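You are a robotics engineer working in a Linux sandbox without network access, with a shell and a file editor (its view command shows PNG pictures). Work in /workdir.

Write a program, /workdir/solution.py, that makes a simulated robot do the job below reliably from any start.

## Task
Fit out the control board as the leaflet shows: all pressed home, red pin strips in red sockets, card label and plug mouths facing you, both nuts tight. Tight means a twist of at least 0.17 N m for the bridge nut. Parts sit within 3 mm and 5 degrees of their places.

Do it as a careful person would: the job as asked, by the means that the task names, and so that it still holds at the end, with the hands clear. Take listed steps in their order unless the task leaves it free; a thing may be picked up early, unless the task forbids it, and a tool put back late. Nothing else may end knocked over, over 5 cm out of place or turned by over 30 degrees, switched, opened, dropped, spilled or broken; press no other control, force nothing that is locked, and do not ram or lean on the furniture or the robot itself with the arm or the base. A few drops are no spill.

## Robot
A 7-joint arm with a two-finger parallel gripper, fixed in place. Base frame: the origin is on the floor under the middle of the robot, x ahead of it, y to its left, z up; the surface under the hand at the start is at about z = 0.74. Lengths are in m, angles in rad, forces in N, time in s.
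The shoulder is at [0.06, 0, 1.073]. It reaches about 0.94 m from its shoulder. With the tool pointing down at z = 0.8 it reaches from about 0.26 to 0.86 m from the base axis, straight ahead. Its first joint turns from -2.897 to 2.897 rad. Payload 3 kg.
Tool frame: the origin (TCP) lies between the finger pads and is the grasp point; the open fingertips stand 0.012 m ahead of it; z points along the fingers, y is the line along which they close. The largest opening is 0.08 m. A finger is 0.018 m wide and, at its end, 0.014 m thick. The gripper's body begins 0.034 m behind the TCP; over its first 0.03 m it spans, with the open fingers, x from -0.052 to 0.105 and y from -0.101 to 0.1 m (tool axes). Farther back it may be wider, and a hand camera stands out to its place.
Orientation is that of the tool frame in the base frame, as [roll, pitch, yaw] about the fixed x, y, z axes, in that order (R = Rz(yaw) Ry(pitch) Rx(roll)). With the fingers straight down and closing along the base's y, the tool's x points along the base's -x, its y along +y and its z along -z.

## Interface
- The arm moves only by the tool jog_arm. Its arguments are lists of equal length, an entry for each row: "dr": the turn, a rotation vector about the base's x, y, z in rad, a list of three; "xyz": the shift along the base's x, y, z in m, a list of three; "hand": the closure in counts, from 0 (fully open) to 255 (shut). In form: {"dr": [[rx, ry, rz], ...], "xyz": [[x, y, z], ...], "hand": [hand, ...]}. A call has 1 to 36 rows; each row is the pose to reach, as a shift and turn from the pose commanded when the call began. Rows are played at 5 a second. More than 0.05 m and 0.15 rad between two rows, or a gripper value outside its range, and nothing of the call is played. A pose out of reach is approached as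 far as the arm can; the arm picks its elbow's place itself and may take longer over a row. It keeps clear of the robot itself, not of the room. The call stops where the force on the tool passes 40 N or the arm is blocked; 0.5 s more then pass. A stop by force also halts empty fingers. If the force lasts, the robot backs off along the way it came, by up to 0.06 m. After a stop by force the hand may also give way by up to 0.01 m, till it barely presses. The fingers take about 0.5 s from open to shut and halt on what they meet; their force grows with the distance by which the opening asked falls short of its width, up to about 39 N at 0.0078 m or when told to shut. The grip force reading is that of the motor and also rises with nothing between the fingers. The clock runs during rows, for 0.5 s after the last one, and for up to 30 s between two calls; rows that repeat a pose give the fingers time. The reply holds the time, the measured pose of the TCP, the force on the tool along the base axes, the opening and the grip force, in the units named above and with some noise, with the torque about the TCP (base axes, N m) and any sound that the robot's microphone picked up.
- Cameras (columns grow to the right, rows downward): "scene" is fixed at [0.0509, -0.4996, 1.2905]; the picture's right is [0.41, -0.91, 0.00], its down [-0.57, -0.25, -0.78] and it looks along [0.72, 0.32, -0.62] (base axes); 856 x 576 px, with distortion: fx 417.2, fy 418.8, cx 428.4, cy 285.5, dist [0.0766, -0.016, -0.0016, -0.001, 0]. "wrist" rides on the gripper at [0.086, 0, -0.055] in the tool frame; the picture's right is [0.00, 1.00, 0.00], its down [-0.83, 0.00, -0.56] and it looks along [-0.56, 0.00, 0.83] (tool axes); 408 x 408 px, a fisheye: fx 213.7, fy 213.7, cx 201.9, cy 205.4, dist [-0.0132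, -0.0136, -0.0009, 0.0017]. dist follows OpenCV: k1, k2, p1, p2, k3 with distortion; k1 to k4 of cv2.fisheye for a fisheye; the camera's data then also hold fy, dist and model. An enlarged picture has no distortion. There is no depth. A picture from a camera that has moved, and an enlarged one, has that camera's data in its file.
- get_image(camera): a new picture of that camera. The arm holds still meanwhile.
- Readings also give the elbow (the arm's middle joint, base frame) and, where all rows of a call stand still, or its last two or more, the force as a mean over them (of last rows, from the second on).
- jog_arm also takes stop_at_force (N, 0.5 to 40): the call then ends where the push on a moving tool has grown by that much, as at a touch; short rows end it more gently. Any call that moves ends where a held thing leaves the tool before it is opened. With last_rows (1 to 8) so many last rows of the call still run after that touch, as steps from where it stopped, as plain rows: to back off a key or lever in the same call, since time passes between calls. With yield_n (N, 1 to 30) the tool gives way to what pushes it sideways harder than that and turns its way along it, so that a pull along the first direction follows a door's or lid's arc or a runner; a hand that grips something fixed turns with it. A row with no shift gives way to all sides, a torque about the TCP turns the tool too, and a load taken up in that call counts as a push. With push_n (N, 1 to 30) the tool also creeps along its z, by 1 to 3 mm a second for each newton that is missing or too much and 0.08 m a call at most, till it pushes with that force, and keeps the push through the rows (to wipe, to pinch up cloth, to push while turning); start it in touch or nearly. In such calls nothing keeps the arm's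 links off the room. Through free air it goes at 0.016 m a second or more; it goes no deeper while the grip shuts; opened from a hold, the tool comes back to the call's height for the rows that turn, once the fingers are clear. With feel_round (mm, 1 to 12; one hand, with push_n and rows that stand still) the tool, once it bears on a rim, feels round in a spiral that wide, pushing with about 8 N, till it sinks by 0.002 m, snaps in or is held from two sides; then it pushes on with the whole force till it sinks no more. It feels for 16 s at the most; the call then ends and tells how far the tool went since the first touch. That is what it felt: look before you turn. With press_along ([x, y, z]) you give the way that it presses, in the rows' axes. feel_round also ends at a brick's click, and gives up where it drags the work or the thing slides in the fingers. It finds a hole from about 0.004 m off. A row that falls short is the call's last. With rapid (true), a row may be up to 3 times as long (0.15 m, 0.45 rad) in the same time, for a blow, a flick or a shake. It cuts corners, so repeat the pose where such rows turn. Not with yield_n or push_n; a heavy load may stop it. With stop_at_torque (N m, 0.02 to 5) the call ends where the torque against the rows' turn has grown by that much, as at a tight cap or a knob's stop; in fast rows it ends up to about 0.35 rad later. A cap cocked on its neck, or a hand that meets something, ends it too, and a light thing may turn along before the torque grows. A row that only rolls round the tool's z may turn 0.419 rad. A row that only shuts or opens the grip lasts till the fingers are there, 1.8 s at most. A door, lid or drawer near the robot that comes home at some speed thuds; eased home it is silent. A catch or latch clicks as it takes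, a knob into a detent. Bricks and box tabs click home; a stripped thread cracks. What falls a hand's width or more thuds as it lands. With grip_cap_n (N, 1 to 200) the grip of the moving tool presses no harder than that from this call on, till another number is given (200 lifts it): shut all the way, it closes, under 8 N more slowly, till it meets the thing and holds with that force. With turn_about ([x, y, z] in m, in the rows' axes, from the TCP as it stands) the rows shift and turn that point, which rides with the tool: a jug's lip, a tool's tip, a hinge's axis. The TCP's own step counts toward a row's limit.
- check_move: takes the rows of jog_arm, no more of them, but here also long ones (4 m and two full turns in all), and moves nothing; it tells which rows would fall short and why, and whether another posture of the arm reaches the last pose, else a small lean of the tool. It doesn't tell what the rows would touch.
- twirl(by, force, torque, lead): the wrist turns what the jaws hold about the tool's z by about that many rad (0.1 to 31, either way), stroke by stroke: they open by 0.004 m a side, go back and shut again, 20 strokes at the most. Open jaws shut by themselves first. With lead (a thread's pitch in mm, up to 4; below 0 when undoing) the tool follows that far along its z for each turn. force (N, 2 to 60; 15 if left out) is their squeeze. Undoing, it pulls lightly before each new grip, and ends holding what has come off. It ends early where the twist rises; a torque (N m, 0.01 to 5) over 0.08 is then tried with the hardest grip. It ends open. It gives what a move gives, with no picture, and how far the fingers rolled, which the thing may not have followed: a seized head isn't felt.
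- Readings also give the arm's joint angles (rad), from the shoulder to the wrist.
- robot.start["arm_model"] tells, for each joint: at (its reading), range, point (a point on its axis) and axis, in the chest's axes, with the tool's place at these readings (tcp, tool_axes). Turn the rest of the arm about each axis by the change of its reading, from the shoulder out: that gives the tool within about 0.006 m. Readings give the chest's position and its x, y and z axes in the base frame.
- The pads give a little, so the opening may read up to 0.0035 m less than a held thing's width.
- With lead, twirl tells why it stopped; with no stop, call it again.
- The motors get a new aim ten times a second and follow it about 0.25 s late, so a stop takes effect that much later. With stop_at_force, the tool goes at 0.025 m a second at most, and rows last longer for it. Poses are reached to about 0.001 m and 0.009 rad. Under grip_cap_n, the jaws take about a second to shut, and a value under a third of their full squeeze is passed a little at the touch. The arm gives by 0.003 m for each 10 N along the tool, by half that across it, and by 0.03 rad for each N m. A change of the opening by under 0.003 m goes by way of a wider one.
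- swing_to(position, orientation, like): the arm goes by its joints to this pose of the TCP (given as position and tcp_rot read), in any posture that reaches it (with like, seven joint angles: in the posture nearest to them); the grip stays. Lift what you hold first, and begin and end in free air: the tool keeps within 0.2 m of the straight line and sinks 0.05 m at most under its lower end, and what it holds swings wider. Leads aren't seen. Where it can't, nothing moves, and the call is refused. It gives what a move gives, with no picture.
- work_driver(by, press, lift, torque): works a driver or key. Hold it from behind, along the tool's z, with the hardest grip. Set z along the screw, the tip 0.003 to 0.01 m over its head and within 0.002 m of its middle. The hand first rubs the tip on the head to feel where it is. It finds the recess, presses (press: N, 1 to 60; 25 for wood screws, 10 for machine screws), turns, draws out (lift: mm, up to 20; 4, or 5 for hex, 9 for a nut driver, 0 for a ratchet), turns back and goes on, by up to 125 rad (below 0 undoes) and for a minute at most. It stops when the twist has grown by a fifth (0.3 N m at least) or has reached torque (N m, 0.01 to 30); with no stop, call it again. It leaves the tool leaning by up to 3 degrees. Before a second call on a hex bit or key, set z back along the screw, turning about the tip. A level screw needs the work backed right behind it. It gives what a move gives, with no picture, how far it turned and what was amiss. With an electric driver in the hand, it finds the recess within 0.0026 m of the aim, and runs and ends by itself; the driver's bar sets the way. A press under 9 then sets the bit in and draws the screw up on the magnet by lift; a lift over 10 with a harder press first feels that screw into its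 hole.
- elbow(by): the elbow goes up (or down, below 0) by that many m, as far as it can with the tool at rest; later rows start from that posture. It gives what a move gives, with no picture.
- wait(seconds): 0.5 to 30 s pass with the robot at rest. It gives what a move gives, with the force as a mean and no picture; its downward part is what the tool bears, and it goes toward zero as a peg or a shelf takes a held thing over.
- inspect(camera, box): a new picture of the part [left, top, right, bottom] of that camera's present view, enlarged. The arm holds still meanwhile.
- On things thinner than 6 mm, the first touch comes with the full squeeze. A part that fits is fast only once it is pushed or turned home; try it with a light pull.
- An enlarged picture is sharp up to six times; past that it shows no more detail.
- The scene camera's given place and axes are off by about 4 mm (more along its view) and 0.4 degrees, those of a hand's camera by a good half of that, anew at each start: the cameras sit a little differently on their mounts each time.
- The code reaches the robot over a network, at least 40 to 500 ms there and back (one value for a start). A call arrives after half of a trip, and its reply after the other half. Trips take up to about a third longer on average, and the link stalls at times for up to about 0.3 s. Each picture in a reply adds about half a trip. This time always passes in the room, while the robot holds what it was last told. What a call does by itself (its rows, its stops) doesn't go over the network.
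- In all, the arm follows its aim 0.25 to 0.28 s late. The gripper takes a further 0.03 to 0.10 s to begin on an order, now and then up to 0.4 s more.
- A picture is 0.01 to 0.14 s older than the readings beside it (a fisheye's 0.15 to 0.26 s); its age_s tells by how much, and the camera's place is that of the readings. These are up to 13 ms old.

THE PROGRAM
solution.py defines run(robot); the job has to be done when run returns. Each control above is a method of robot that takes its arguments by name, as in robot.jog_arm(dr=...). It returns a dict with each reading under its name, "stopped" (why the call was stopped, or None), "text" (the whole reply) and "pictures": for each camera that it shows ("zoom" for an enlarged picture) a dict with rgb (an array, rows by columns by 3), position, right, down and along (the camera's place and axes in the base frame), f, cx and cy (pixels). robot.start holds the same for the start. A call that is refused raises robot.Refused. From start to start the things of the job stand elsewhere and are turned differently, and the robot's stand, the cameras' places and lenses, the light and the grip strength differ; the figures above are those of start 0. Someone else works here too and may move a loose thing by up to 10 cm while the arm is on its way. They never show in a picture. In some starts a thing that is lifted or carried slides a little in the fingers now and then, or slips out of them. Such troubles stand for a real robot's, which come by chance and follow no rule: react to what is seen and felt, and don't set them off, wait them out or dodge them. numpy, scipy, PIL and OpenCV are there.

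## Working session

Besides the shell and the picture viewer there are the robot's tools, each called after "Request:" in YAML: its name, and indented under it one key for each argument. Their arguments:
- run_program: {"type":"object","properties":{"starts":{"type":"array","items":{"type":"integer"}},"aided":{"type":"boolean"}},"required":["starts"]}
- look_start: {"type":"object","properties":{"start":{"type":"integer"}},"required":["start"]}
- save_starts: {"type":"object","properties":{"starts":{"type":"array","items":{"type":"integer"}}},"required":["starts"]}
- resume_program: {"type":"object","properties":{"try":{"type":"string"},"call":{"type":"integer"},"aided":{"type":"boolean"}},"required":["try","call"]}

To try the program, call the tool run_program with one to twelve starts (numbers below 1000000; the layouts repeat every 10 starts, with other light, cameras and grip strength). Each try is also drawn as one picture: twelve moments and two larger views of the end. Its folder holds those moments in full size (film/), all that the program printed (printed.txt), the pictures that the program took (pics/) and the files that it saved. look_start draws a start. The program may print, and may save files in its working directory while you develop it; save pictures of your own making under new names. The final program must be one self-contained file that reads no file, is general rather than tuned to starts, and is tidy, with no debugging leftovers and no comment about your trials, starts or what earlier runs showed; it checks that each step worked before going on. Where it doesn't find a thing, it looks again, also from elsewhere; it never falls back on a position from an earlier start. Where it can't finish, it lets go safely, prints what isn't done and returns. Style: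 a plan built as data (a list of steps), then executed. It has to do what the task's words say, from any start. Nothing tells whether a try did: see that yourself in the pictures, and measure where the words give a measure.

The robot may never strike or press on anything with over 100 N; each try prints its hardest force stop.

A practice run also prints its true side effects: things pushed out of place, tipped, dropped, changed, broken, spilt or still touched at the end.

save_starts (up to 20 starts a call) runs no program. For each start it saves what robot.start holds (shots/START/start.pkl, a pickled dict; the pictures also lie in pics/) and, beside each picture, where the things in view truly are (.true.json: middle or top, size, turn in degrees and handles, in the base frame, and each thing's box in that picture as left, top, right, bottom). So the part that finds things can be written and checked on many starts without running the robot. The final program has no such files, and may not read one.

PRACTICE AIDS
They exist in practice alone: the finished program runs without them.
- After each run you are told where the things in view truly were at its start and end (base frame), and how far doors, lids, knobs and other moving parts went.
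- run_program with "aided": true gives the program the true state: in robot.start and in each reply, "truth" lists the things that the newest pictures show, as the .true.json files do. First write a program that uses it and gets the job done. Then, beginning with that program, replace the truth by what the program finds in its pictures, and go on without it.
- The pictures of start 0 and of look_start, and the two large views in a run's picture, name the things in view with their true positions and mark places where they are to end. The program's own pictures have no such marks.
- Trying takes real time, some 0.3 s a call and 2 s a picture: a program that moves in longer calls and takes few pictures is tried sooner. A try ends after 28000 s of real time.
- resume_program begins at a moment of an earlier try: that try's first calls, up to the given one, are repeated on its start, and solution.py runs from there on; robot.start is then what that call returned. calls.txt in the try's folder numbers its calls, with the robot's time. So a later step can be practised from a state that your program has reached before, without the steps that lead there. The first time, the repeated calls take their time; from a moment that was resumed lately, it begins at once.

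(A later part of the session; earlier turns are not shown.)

```bash
cd /workdir; for s in 1 2; do echo "=== $s"; cut -c1-190 runs/029_start$s/log.txt | grep -v "identify\|  push 2\|swing\| over \| took" | head -120; done
```

```text
=== 1
   0.0   2.5 p37 === BIAS 1 (0.0 0.0 0.0|4.0 0.0 0.0)
   0.0   4.1 p37 MOVE socket blue driver (768.5 -10.9 -0.1|0.0 0.0 -17.1) -> [687. 105.] [y y-17 p0>y-92 p0 a110 w12.5 o25.4 c0.0]
  31.4   6.2 p39  load s121 e0.93 c0.98 l152 dinf [0.   0.   0.46]  TRUE blue stepper d d[-0.3 -0.1  0.6] dyaw -0 tilt 1/0 z[32. 54.]
  31.4   6.4 p39  fixture s634 e0.88 c0.66 l720 dinf [ 0.34 -0.1 ]
  38.2   6.4 p39   push 6 y1 [-45.1 40.4 18.8|4.2 0.2 -0.1] d [ 0.7  0.4 -3.6] [ 0.4 -0.1  3.7] 
  38.2   6.4 p39    ! jog_arm snap  [-0.8, 0.9, 17.5]
  42.0   6.4 p39   push 18 y1 [-45.0 40.5 14.3|3.9 0.6 0.1] d [ 0.2 -0.3 -4.5] [-1.3  0.1 15.8] snap
  61.4   7.1 p42 FITTED blue driver True s597 e0.91 c0.94 l870 dinf [-44.9 40.0 14.8|2.7 -0.0 -0.4] TRUE blue stepper d d[-0.4 -0.4 -0.4] dyaw -0 tilt 3/0 z[14. 37.]
  72.2   7.1 p42    ! jog_arm  stopped in row 14: the force on the tool changed by as much as was asked; the commanded pose now lies on the row's line, as far al [-1.2, -0.7, 1.3]
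  79.0   7.1 p42  top -0.0
  79.0   7.3 p43 FITTED blue driver True s179 e0.95 c0.93 l248 dinf [-45.1 39.5 14.8|-0.2 0.7 0.2] TRUE blue stepper d d[-0.4  0.6 -0.4] dyaw -0 tilt 1/0 z[14. 36.]
  79.0   7.3 p43 === BIAS 2 (2.0 0.0 0.0|0.0 0.0 0.0)
  79.0   8.6 p43 MOVE socket blue driver (395.1 245.1 -0.1|-0.0 0.0 150.1) -> [686.  75.] [y y150 p0>y-92 p0 a110 w12.5 o25.4 c0.0]
 121.5   9.1 p45  load s125 e0.90 c0.98 l168 dinf [-0.   -0.    0.18]  TRUE blue stepper d d[-0.6 -0.3 -0.4] dyaw 0 tilt 0/0 z[32. 54.]
 121.5   9.2 p45  fixture s662 e0.87 c0.71 l598 dinf [ 0.28 -0.23]
 128.2   9.2 p45   push 6 y1 [-12.3 40.2 20.6|0.1 -0.1 -0.2] d [ 0.1  0.1 -2. ] [-0.8 -0.4  4.9] 
 132.0   9.2 p45   push 18 y1 [-12.7 40.3 20.0|0.3 -0.9 -0.2] d [ 0.1  0.7 -0.6] [-0.6 -0.5 16.9] 
 137.4   9.2 p45  fast? False
 141.1   9.4 p46  load s131 e0.93 c0.99 l148 dinf [-0.   0.  -0.2]  TRUE blue stepper d d[-0.8 -0.3 -0. ] dyaw -0 tilt 0/0 z[32. 54.]
 141.1   9.5 p46  fixture s664 e0.88 c0.71 l590 dinf [ 0.27 -0.07]
 145.6   9.6 p46    ! jog_arm snap stopped in row 10: it sank and bears again, or is held from two sides; the commanded pose is now the measured one [0.4, -0.5, 0.3]
 171.8  10.2 p49 FITTED blue driver True s607 e0.90 c0.93 l907 dinf [-14.9 39.8 14.5|-0.1 0.1 -0.2] TRUE blue stepper d d[-0.4  0.5 -0.4] dyaw -0 tilt 0/0 z[14. 36.]
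 182.6  10.3 p49    ! jog_arm  stopped in row 13: the force on the tool changed by as much as was asked; the commanded pose now lies on the row's line, as far al [-0.7, -0.8, 1.4]
 189.2  10.3 p49  top -0.4
 189.2  10.4 p50 FITTED blue driver True s174 e0.96 c0.91 l240 dinf [-14.9 39.6 14.2|0.2 0.1 -0.1] TRUE blue stepper d d[-0.4  0.5 -0.4] dyaw -0 tilt 0/0 z[14. 36.]
 189.2  10.4 p50 === BIAS 9 (0.0 0.0 0.0|5.0 0.0 0.0)
 189.2  12.7 p50 MOVE socket plug (478.4 -7.8 -0.4|-0.0 -0.0 103.1) -> [603. 152.] [y y103 p-0>y-92 p0 a231 w13.1 o23.1 c0.3]
 215.1  13.2 p51 TROUBLE in travel no clear way for the arm
 218.2  13.2 p51  fast? False
 232.5  13.3 p51 travel (399.0 300.0 51.1|180.0 0.1 180.0) err 1.2 [-0.41  0.03  0.34 -0.01 -0.41  0.02  0.3 ]
 300.3  14.7 p75 swept 52
 326.5  29.5 p76 travel (347.6 301.7 117.9|180.0 0.0 180.0) err 0.4 [-0.44  0.01  0.43 -0.   -0.07  0.01  0.05]
 326.5  31.1 p77 surveyed; missing []
 326.5  33.9 p77 MOVE table plug (472.3 82.6 -0.3|-0.4 0.6 -173.6) -> [440.   0.] [y y-174 p1>y6 p-0 a248 w13.1 o23.2 c1.6]
 382.3  34.3 p78 travel (421.4 -81.5 120.6|-180.0 0.0 -173.9) err 2.3 [ 0.04 -0.   -0.03  0.   -0.01 -0.    0.01]
 387.0  35.3 p80 MOVE socket plug (400.6 300.0 -0.2|0.0 -0.0 0.4) -> [603. 152.] [y y0 p-0>y-92 p0 a231 w13.1 o23.1 c0.3]
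 418.5  35.6 p82  load s78 e0.89 c0.83 l71 dinf [ 0. -0.  0.]  TRUE terminal plug d[-0.   0.2  0.3] dyaw 1 tilt 0/0 z[33. 56.]
 418.5  35.6 p82  fixture s850 e0.93 c0.87 l480 dinf [-0.03 -0.11]
 425.2  35.6 p82   push 6 y1 [-89.9 -45.9 18.8|5.2 0.2 -0.0] d [-0.1  0.1 -4.1] [-1.2 -0.6  3.9] 
 425.2  35.7 p82    ! jog_arm snap  [-1.3, 0.5, 16.6]
 429.0  35.7 p82   push 18 y1 [-90.0 -45.4 13.0|5.5 0.4 -0.0] d [ 0.4  0.  -5.8] [-1.1 -0.3 15.6] snap
 446.7  36.1 p85 FITTED plug False s421 e0.94 c0.96 l367 dinf [-90.3 -45.6 13.4|4.3 1.0 0.8] TRUE terminal plug d[-0.7  0.1  0.4] dyaw -0 tilt 4/0 z[13. 37.]
 455.9  36.1 p85    ! jog_arm  stopped in row 14: the force on the tool changed by as much as was asked; the commanded pose now lies on the row's line, as far al [-0.5, -0.1, 1.0]
 462.8  36.1 p85  top -0.2
 462.8  36.3 p86 FITTED plug True s122 e0.97 c0.96 l104 dinf [-90.2 -46.0 12.7|0.8 1.1 0.5] TRUE terminal plug d[-0.7  0.1 -0.6] dyaw -0 tilt 0/0 z[13. 36.]
 462.8  36.3 p86 === BIAS 13 (0.0 0.0 0.0|0.0 4.0 0.0)
 462.8  39.2 p86 MOVE socket memory card (582.1 -266.6 4.0|-0.0 0.0 -89.9) -> [641. -27.] [y y-90 p0>y-92 p0 a324 w2.2 o12.2 c0.0]
 496.5  39.6 p88  load s46 e0.98 c0.67 l74 dinf [-0.   -0.    0.44]  TRUE blue stepper d d[-103.4   42.4  -27.2] dyaw -0 tilt 0/0 z[14. 36.]
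 496.5  39.7 p88  fixture s1076 e0.95 c0.86 l490 dinf [ 0.35 -0.07]
 503.1  39.7 p88   push 6 y1 [87.9 -1.8 18.1|-0.0 3.9 -0.0] d [ 0.2  0.7 -7.4] [-0.4  0.7  1.8] 
 503.1  39.7 p88    ! jog_arm snap  [-1.2, 2.1, 19.6]
 507.0  39.7 p88   push 18 y1 [87.5 -1.7 11.4|0.2 2.6 0.0] d [ 0.   0.9 -6.7] [-1.3  0.6 15.3] snap
 514.4  39.8 p89 FITTED memory card True s88 e0.98 c0.56 l163 dinf [87.7 -2.2 11.9|0.3 1.1 0.1] TRUE blue stepper d d[-103.4   42.5   -2.8] dyaw -0 tilt 0/0 z[14. 36.]
 518.9  39.8 p89    ! jog_arm  stopped in row 14: the force on the tool changed by as much as was asked; the commanded pose now lies on the row's line, as far al [-1.1, -0.1, 1.4]
 525.8  39.8 p89  top -0.2
 536.0  40.3 p92 FITTED memory card False s351 e0.92 c0.86 l405 dinf [87.7 -3.5 11.6|-2.4 1.3 1.7] TRUE blue stepper d d[-103.4   42.5   -2.8] dyaw -0 tilt 0/0 z[14. 36.]
 555.5  41.3 p96 examined fan bridge s3031 e0.91 c0.77 l1875 dinf (580.9 333.0 13.4|0.1 0.0 90.0)
 555.5  45.9 p96 MOVE socket fan bridge (580.9 333.0 13.4|0.1 0.0 90.0) -> [686.  60.] [y y90 p0>y-92 p0 a72 w44.0 o54.0 c2.4]
 603.6  46.4 p98  load s369 e0.83 c0.65 l317 dinf [ 0.   -0.    0.61]  TRUE fan bridge d[-0.5  0.   0.6] dyaw 180 tilt 0/0 z[71. 87.]
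 603.6  46.6 p98  fixture s1646 e0.91 c0.87 l815 dinf [-0.38  0.29]
 612.3  46.6 p98   push 4  [-0.9 40.9 42.3|-0.1 0.1 0.0] d [  0.4   0.4 -19.4] [-0.1 -0.2  1.1] 
 619.2  46.7 p99 FITTED fan bridge True s227 e0.84 c0.51 l535 dinf [-0.3 40.3 42.1|-0.0 0.1 -0.0] TRUE fan bridge d[-0.4  1.   0.3] dyaw 180 tilt 0/0 z[43. 57.]
 619.2  62.3 p99 MOVE table nut (637.3 -138.8 4.1|0.0 -0.0 -163.9) -> [400. 300.] [x y-179 p-0>y-14 p-0 a42 w23.2 o32.4 c3.1]
 697.6  65.5 p102 MOVE socket nut (540.1 -375.8 -0.1|0.0 -0.0 84.1) -> [689. 166.] [y y84 p-0>y-92 p0 a70 w23.2 o33.2 c0.0]
 736.6  65.9 p104  load s100 e0.86 c0.84 l79 dinf [ 0.   -0.    0.55]  TRUE blue stepper d d[ 60.5   0.8 -53.8] dyaw -0 tilt 1/0 z[14. 36.]
 736.6  66.0 p104  fixture s471 e0.88 c0.79 l397 dinf [0.2  0.03]
 743.1  66.1 p104   push 4  [-105.5 40.0 51.3|-0.1 -0.0 -0.0] d [  0.4   0.4 -10.3] [-0.6  0.1  2. ] 
 745.4  66.1 p104  twirl {'by': 25, 'force': 15, 'torque': 0.26, 'lead': 1} z 65.3 16.057 6 [0.0, 0.01, -0.01] q7 2.03  None
 805.7  66.2 p104  twirl {'by': 25, 'force': 15, 'torque': 0.26, 'lead': 1} z 63.9 15.708 6 [-0.01, -0.01, 0.0] q7 2.02  None
 866.2  66.2 p104  twirl {'by': 25, 'force': 15, 'torque': 0.26, 'lead': 1} z 63.0 5.707 4 [-0.02, -0.02, -0.01] q7 1.62  the twist at the wrist rose to the torque asked for
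 904.3  66.3 p105 FITTED nut True s119 e0.93 c0.80 l113 dinf [-105.9 39.7 47.0|-0.1 0.8 0.0] TRUE blue stepper d d[ 61.6   0.6 -28.4] dyaw -0 tilt 0/0 z[14. 36.]
 904.3  67.7 p105 MOVE socket nut (398.8 300.1 -0.0|0.0 -0.0 75.7) -> [683. -46.] [y y166 p-0>y-92 p0 a70 w23.2 o33.2 c0.0]
 946.4  68.1 p107  load s84 e0.87 c0.75 l82 dinf [-0.   -0.    0.11]  TRUE terminal plug d[ 25.2  88.1 -67.7] dyaw 125 tilt 0/0 z[ 0. 23.]
 946.4  68.2 p107  fixture s106 e0.91 c0.72 l139 dinf [ 0.59 -0.15]
 952.8  68.2 p107   push 4  [106.6 40.0 51.7|0.1 0.1 0.1] d [ -0.1  -0.8 -10.1] [-1.2  0.   1.9] 
 955.0  68.3 p107  twirl {'by': 25, 'force': 15, 'torque': 0.26, 'lead': 1} z 64.7 16.406 6 [-0.03, 0.02, 0.01] q7 1.95  None
1016.2  68.3 p107  twirl {'by': 25, 'force': 15, 'torque': 0.26, 'lead': 1} z 63.1 15.708 6 [0.06, -0.01, 0.0] q7 1.97  None
1078.3  68.4 p107  twirl {'by': 25, 'force': 15, 'torque': 0.26, 'lead': 1} z 62.4 6.981 6 [-0.01, -0.04, -0.03] q7 -0.09  the twist at the wrist rose to the torque asked for
1134.5  68.5 p108 FITTED nut True s90 e0.89 c0.70 l107 dinf [106.7 40.0 46.3|-0.1 1.1 0.0] TRUE terminal plug d[ 24.9  88.3 -42.3] dyaw 125 tilt 0/0 z[ 0. 23.]
=== 2
   0.0   2.1 p37 === BIAS 1 (0.0 0.0 0.0|-5.0 0.0 0.0)
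   0.0   3.4 p37 MOVE socket blue driver (633.3 526.3 -0.2|0.2 0.1 41.1) -> [691. 144.] [y y-139 p-0>y85 p0 a86 w11.9 o25.4 c0.9]
  17.6   3.6 p37 travel (633.3 526.3 53.4|180.0 0.1 41.1) err 2.5 [-0.03 -0.01  0.06  0.02 -0.06 -0.01  0.03]
  43.8   5.6 p39  load s123 e0.93 c0.97 l153 dinf [-0.   -0.   -0.34]  TRUE blue stepper d d[1.1 0.4 0.9] dyaw -0 tilt 1/0 z[34. 56.]
  43.8   5.7 p39  fixture s944 e0.90 c0.87 l625 dinf [-0.15  0.25]
  50.1   5.7 p39   push 6 y1 [-45.4 40.6 19.8|-4.6 0.0 -0.0] d [-0.2  0.4 -1.7] [-1.6  0.4  4.1] 
  50.1   5.7 p39    ! jog_arm snap  [0.2, 0.6, 17.4]
  53.8   5.7 p39   push 18 y1 [-46.2 40.0 13.9|-4.3 -0.0 -0.0] d [-0.7  0.9 -5.9] [-1.6  0.3 15.4] snap
  71.2   6.5 p42 FITTED blue driver False s621 e0.92 c0.96 l884 dinf [-45.3 39.9 14.6|-3.3 -0.0 0.2] TRUE blue stepper d d[-0.2  0.9 -0.2] dyaw -0 tilt 3/0 z[14. 37.]
  79.9   6.5 p42    ! jog_arm  stopped in row 13: the force on the tool changed by as much as was asked; the commanded pose now lies on the row's line, as far al [-1.1, -0.4, 1.0]
  86.4   6.5 p42  top 0.3
  86.4   6.6 p43 FITTED blue driver True s202 e0.98 c0.95 l270 dinf [-44.9 39.9 14.9|-2.2 -0.2 0.1] TRUE blue stepper d d[-0.2  0.9 -0.2] dyaw -0 tilt 2/0 z[14. 37.]
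  86.4   6.6 p43 === BIAS 2 (0.0 2.0 0.0|0.0 0.0 0.0)
  86.4   7.6 p43 MOVE socket blue driver (753.7 357.9 4.0|0.5 0.5 -132.8) -> [689. 114.] [y y47 p-1>y85 p0 a110 w12.5 o25.4 c0.0]
 112.9   8.0 p45  load s145 e0.95 c0.99 l168 dinf [-0.   -0.    0.81]  TRUE blue stepper d d[-0.4  0.7  0.6] dyaw -0 tilt 0/0 z[34. 56.]
 112.9   8.1 p45  fixture s945 e0.90 c0.83 l701 dinf [-0.58  0.15]
 119.1   8.1 p45   push 6 y1 [-15.9 42.6 20.3|0.0 0.2 -0.0] d [ 0.3  0.  -1.6] [-0.6  0.2  4.7] 
 122.8   8.1 p45   push 18 y1 [-15.4 43.6 13.6|0.4 0.2 -0.0] d [ 0.8 -0.6 -6.7] [-0.3 -0.7 15.1] 
 125.4   8.1 p45    ! jog_arm  stopped in row 6: the force on the tool changed by as much as was asked; the commanded pose now lies on the row's line, as far alo [0.4, -0.2, -1.0]
 127.6   8.1 p45  fast? True
 142.7   8.6 p47 travel (770.9 130.4 134.5|180.0 0.0 -60.0) err 2.9 [-0.04 -0.    0.04  0.   -0.04 -0.    0.01]
 142.7   8.8 p48 FITTED blue driver False s76 e0.46 c0.64 l883 dinf [-12.8 40.5 12.9|2.5 -7.3 0.5] TRUE blue stepper d d[ 0.6  4.5 -2.2] dyaw 1 tilt 0/0 z[12. 34.]
 158.2   8.9 p48  top -2.5
 168.6   9.4 p51 FITTED blue driver False s0 e0.40 c0.61 l951 dinf [-12.8 41.0 14.0|4.3 -5.7 -1.7] TRUE blue stepper d d[ 0.6  4.5 -2.2] dyaw 1 tilt 0/0 z[12. 34.]
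 168.6   9.4 p51 === BIAS 10 (0.0 0.0 0.0|0.0 5.0 0.0)
 168.6  11.9 p51 MOVE socket plug (673.9 -126.9 4.0|-0.0 0.0 44.2) -> [606. 162.] [y y44 p3>y-95 p3 a221 w13.1 o23.1 c0.9]
 203.3  12.3 p53  load s82 e0.87 c0.87 l72 dinf [ 0.   -0.    0.61]  TRUE terminal plug d[-0.  -0.3  0.4] dyaw 0 tilt 1/0 z[33. 56.]
 203.3  12.3 p53  fixture s790 e0.92 c0.84 l450 dinf [-0.01  0.03]
 209.6  12.3 p53   push 6 y1 [-56.3 -45.6 19.8|0.0 5.2 -0.1] d [-1.2  0.8 -2.5] [-1.6  0.3  4.7] 
 209.6  12.3 p53    ! jog_arm snap  [-2.2, 1.2, 20.4]
 213.3  12.3 p53   push 18 y1 [-57.0 -45.3 13.3|0.4 5.0 -0.1] d [ 0.2  0.8 -6.5] [-1.3  0.4 15.3] snap
 232.3  12.8 p56 FITTED plug False s451 e0.95 c0.95 l408 dinf [-56.2 -45.6 13.6|0.9 3.8 0.6] TRUE terminal plug d[-0.2  0.7  0.6] dyaw -0 tilt 3/0 z[13. 37.]
 242.6  12.9 p56    ! jog_arm  stopped in row 14: the force on the tool changed by as much as was asked; the commanded pose now lies on the row's line, as far al [-0.2, -0.2, 1.4]
 249.3  12.9 p56  top -0.1
 253.8  13.1 p57 travel (727.2 169.2 133.8|180.0 0.0 -94.7) err 2.3 [-0.22  0.02  0.25 -0.01 -0.2   0.01  0.11]
 262.4  13.4 p59 FITTED plug True s419 e0.95 c0.94 l367 dinf [-56.0 -45.7 13.1|-0.1 0.2 -0.9] TRUE terminal plug d[-0.2  0.7 -0.4] dyaw -0 tilt 0/0 z[13. 36.]
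 262.4  13.4 p59 === BIAS 13 (0.0 1.8 0.0|0.0 0.0 0.0)
 262.4  18.3 p59 MOVE socket memory card (580.4 -217.2 4.2|-3.2 -0.2 -90.2) -> [638.  15.] [y y-90 p-0>y-95 p-0 a324 w2.2 o14.0 c0.0]
 300.1  18.7 p61  load s47 e0.98 c0.68 l75 dinf [0.   0.   0.29]  TRUE blue stepper d d[-103.1   47.6  -27.5] dyaw 1 tilt 0/0 z[12. 34.]
 300.1  18.8 p61  fixture s996 e0.95 c0.83 l474 dinf [0.49 0.24]
 306.5  18.8 p61   push 6 y1 [88.5 -1.4 20.6|-0.2 -0.1 -0.2] d [-1.7  0.4 -5.6] [-1.3  0.8  2.3] 
 306.5  18.8 p61    ! jog_arm snap  [-0.6, -0.3, 19.7]
 310.1  18.8 p61   push 18 y1 [88.2 -1.4 11.6|0.4 -0.1 -0.3] d [-0.3  0.3 -9. ] [-1.7 -0.  14.8] snap
 317.3  18.9 p62 FITTED memory card True s66 e0.94 c0.45 l137 dinf [87.8 -2.0 11.9|-0.1 0.6 0.1] TRUE blue stepper d d[-102.4   46.5   -4.6] dyaw 1 tilt 0/0 z[12. 34.]
 321.4  19.0 p62    ! jog_arm  stopped in row 14: the force on the tool changed by as much as was asked; the commanded pose now lies on the row's line, as far al [-0.9, -0.7, 2.3]
 328.1  19.0 p62  top -0.0
 328.1  19.0 p63 FITTED memory card True s57 e0.99 c0.45 l109 dinf [87.8 -2.0 11.7|-0.2 0.6 -0.4] TRUE blue stepper d d[-102.4   46.5   -4.6] dyaw 1 tilt 0/0 z[12. 34.]
 341.8  19.6 p65 travel (411.8 122.2 120.5|180.0 0.0 120.0) err 2.3 [-0.26 -0.01  0.26  0.    0.04 -0.   -0.03]
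 346.3  19.7 p66 travel (480.9 241.8 120.5|180.0 0.0 120.0) err 3.1 [-0.33  0.01  0.31  0.   -0.14  0.    0.09]
 346.3  20.2 p67 examined fan bridge s2431 e0.90 c0.70 l1846 dinf (499.5 123.0 -0.5|0.2 -0.1 84.0)
 346.3  25.6 p67 MOVE socket fan bridge (499.5 123.0 -0.5|0.2 -0.1 84.0) -> [687.  99.] [y y84 p-0>y-95 p-0 a140 w39.7 o54.0 c2.7]
 385.7  26.0 p68 travel (684.9 68.9 89.1|-180.0 -0.2 85.3) err 2.2 [ 0.05  0.   -0.05  0.    0.04 -0.01 -0.03]
 385.7  26.1 p69  load s760 e0.91 c0.74 l393 dinf [-0.   -0.    0.68]  TRUE fan bridge d[ 0.1 -0.2  1.1] dyaw -0 tilt 0/0 z[70. 85.]
 385.7  26.2 p69  fixture s2482 e0.90 c0.87 l1139 dinf [-0.07  0.07]
 393.9  26.2 p69   push 4  [-0.3 41.1 42.6|0.1 0.1 -0.1] d [  1.    0.1 -18.6] [-0.5 -0.1  1.4] 
 400.4  26.3 p70 FITTED fan bridge True s374 e0.86 c0.56 l525 dinf [0.5 39.8 43.3|-0.2 0.3 0.1] TRUE fan bridge d[-0.   0.6  0.5] dyaw -0 tilt 0/0 z[43. 57.]
 400.4  28.2 p70 MOVE socket nut (479.8 -293.0 -0.0|0.0 0.0 -96.7) -> [696. 205.] [y y-7 p-0>y-65 p0 a70 w23.2 o33.2 c0.0]
 430.8  28.5 p71 travel (697.2 202.3 87.2|-180.0 0.1 115.3) err 2.1 [-0.05 -0.    0.05  0.   -0.04  0.    0.03]
 430.8  28.5 p72  load s88 e0.72 c0.81 l96 dinf [-0.   -0.    0.57]  TRUE blue stepper d d[ 51.9 -29.7 -54.8] dyaw -30 tilt 2/0 z[14. 37.]
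 430.8  28.6 p72  fixture s240 e0.73 c0.97 l94 dinf [-0.38  0.1 ]
 437.0  28.6 p72   push 4  [-106.9 39.9 51.7|0.1 0.1 29.8] d [ 0.5 -0.1 -9.7] [-0.4 -0.3  1.9] 
 439.1  28.6 p72  twirl {'by': 25, 'force': 15, 'torque': 0.26, 'lead': 1} z 63.6 16.406 6 [-0.01, -0.01, 0.01] q7 1.95  None
 499.7  28.7 p72  twirl {'by': 25, 'force': 15, 'torque': 0.26, 'lead': 1} z 62.5 15.708 6 [0.0, -0.02, 0.01] q7 1.94  None
 559.9  28.7 p72  twirl {'by': 25, 'force': 15, 'torque': 0.26, 'lead': 1} z 61.4 5.69 4 [-0.04, 0.03, 0.02] q7 1.55  the twist at the wrist rose to the torque asked for
 597.4  28.8 p73 FITTED nut True s116 e0.98 c0.78 l108 dinf [-106.0 39.6 46.5|0.5 -0.3 30.0] TRUE blue stepper d d[ 51.8 -30.1 -28.2] dyaw -29 tilt 2/0 z[14. 37.]
 597.4  29.9 p73 MOVE socket nut (482.7 -148.6 0.2|0.3 -0.1 -27.4) -> [679.  -7.] [y y138 p-0>y-95 p-0 a70 w23.2 o32.5 c0.0]
 639.6  30.4 p75  load s80 e0.87 c0.70 l95 dinf [ 0.   -0.    0.44]  TRUE blue fuse d[ 13.5  94.4 -76.7] dyaw -44 tilt 87/0 z[-1.  5.]
 639.6  30.4 p75  fixture s94 e0.89 c0.70 l133 dinf [-0.26  0.19]
 645.9  30.5 p75   push 4  [105.3 40.2 51.7|0.1 0.2 0.1] d [ -0.5  -0.1 -10.3] [-1.4 -0.1  2.2] 
 648.0  30.5 p75  twirl {'by': 25, 'force': 15, 'torque': 0.26, 'lead': 1} z 65.8 16.406 6 [-0.01, -0.02, 0.01] q7 2.07  None
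 708.5  30.6 p75  twirl {'by': 25, 'force': 15, 'torque': 0.26, 'lead': 1} z 64.3 18.85 7 [0.01, -0.02, -0.01] q7 2.06  None
 777.5  30.6 p75  twirl {'by': 25, 'force': 15, 'torque': 0.26, 'lead': 1} z 63.9 2.443 3 [0.01, -0.01, -0.03] q7 1.63  the twist at the wrist rose to the torque asked for
 806.7  30.7 p76 FITTED nut True s88 e0.95 c0.65 l111 dinf [106.0 40.2 47.0|-0.2 0.3 0.0] TRUE blue fuse d[ 14.7  93.8 -51.2] dyaw -44 tilt 87/0 z[-1.  5.]
```

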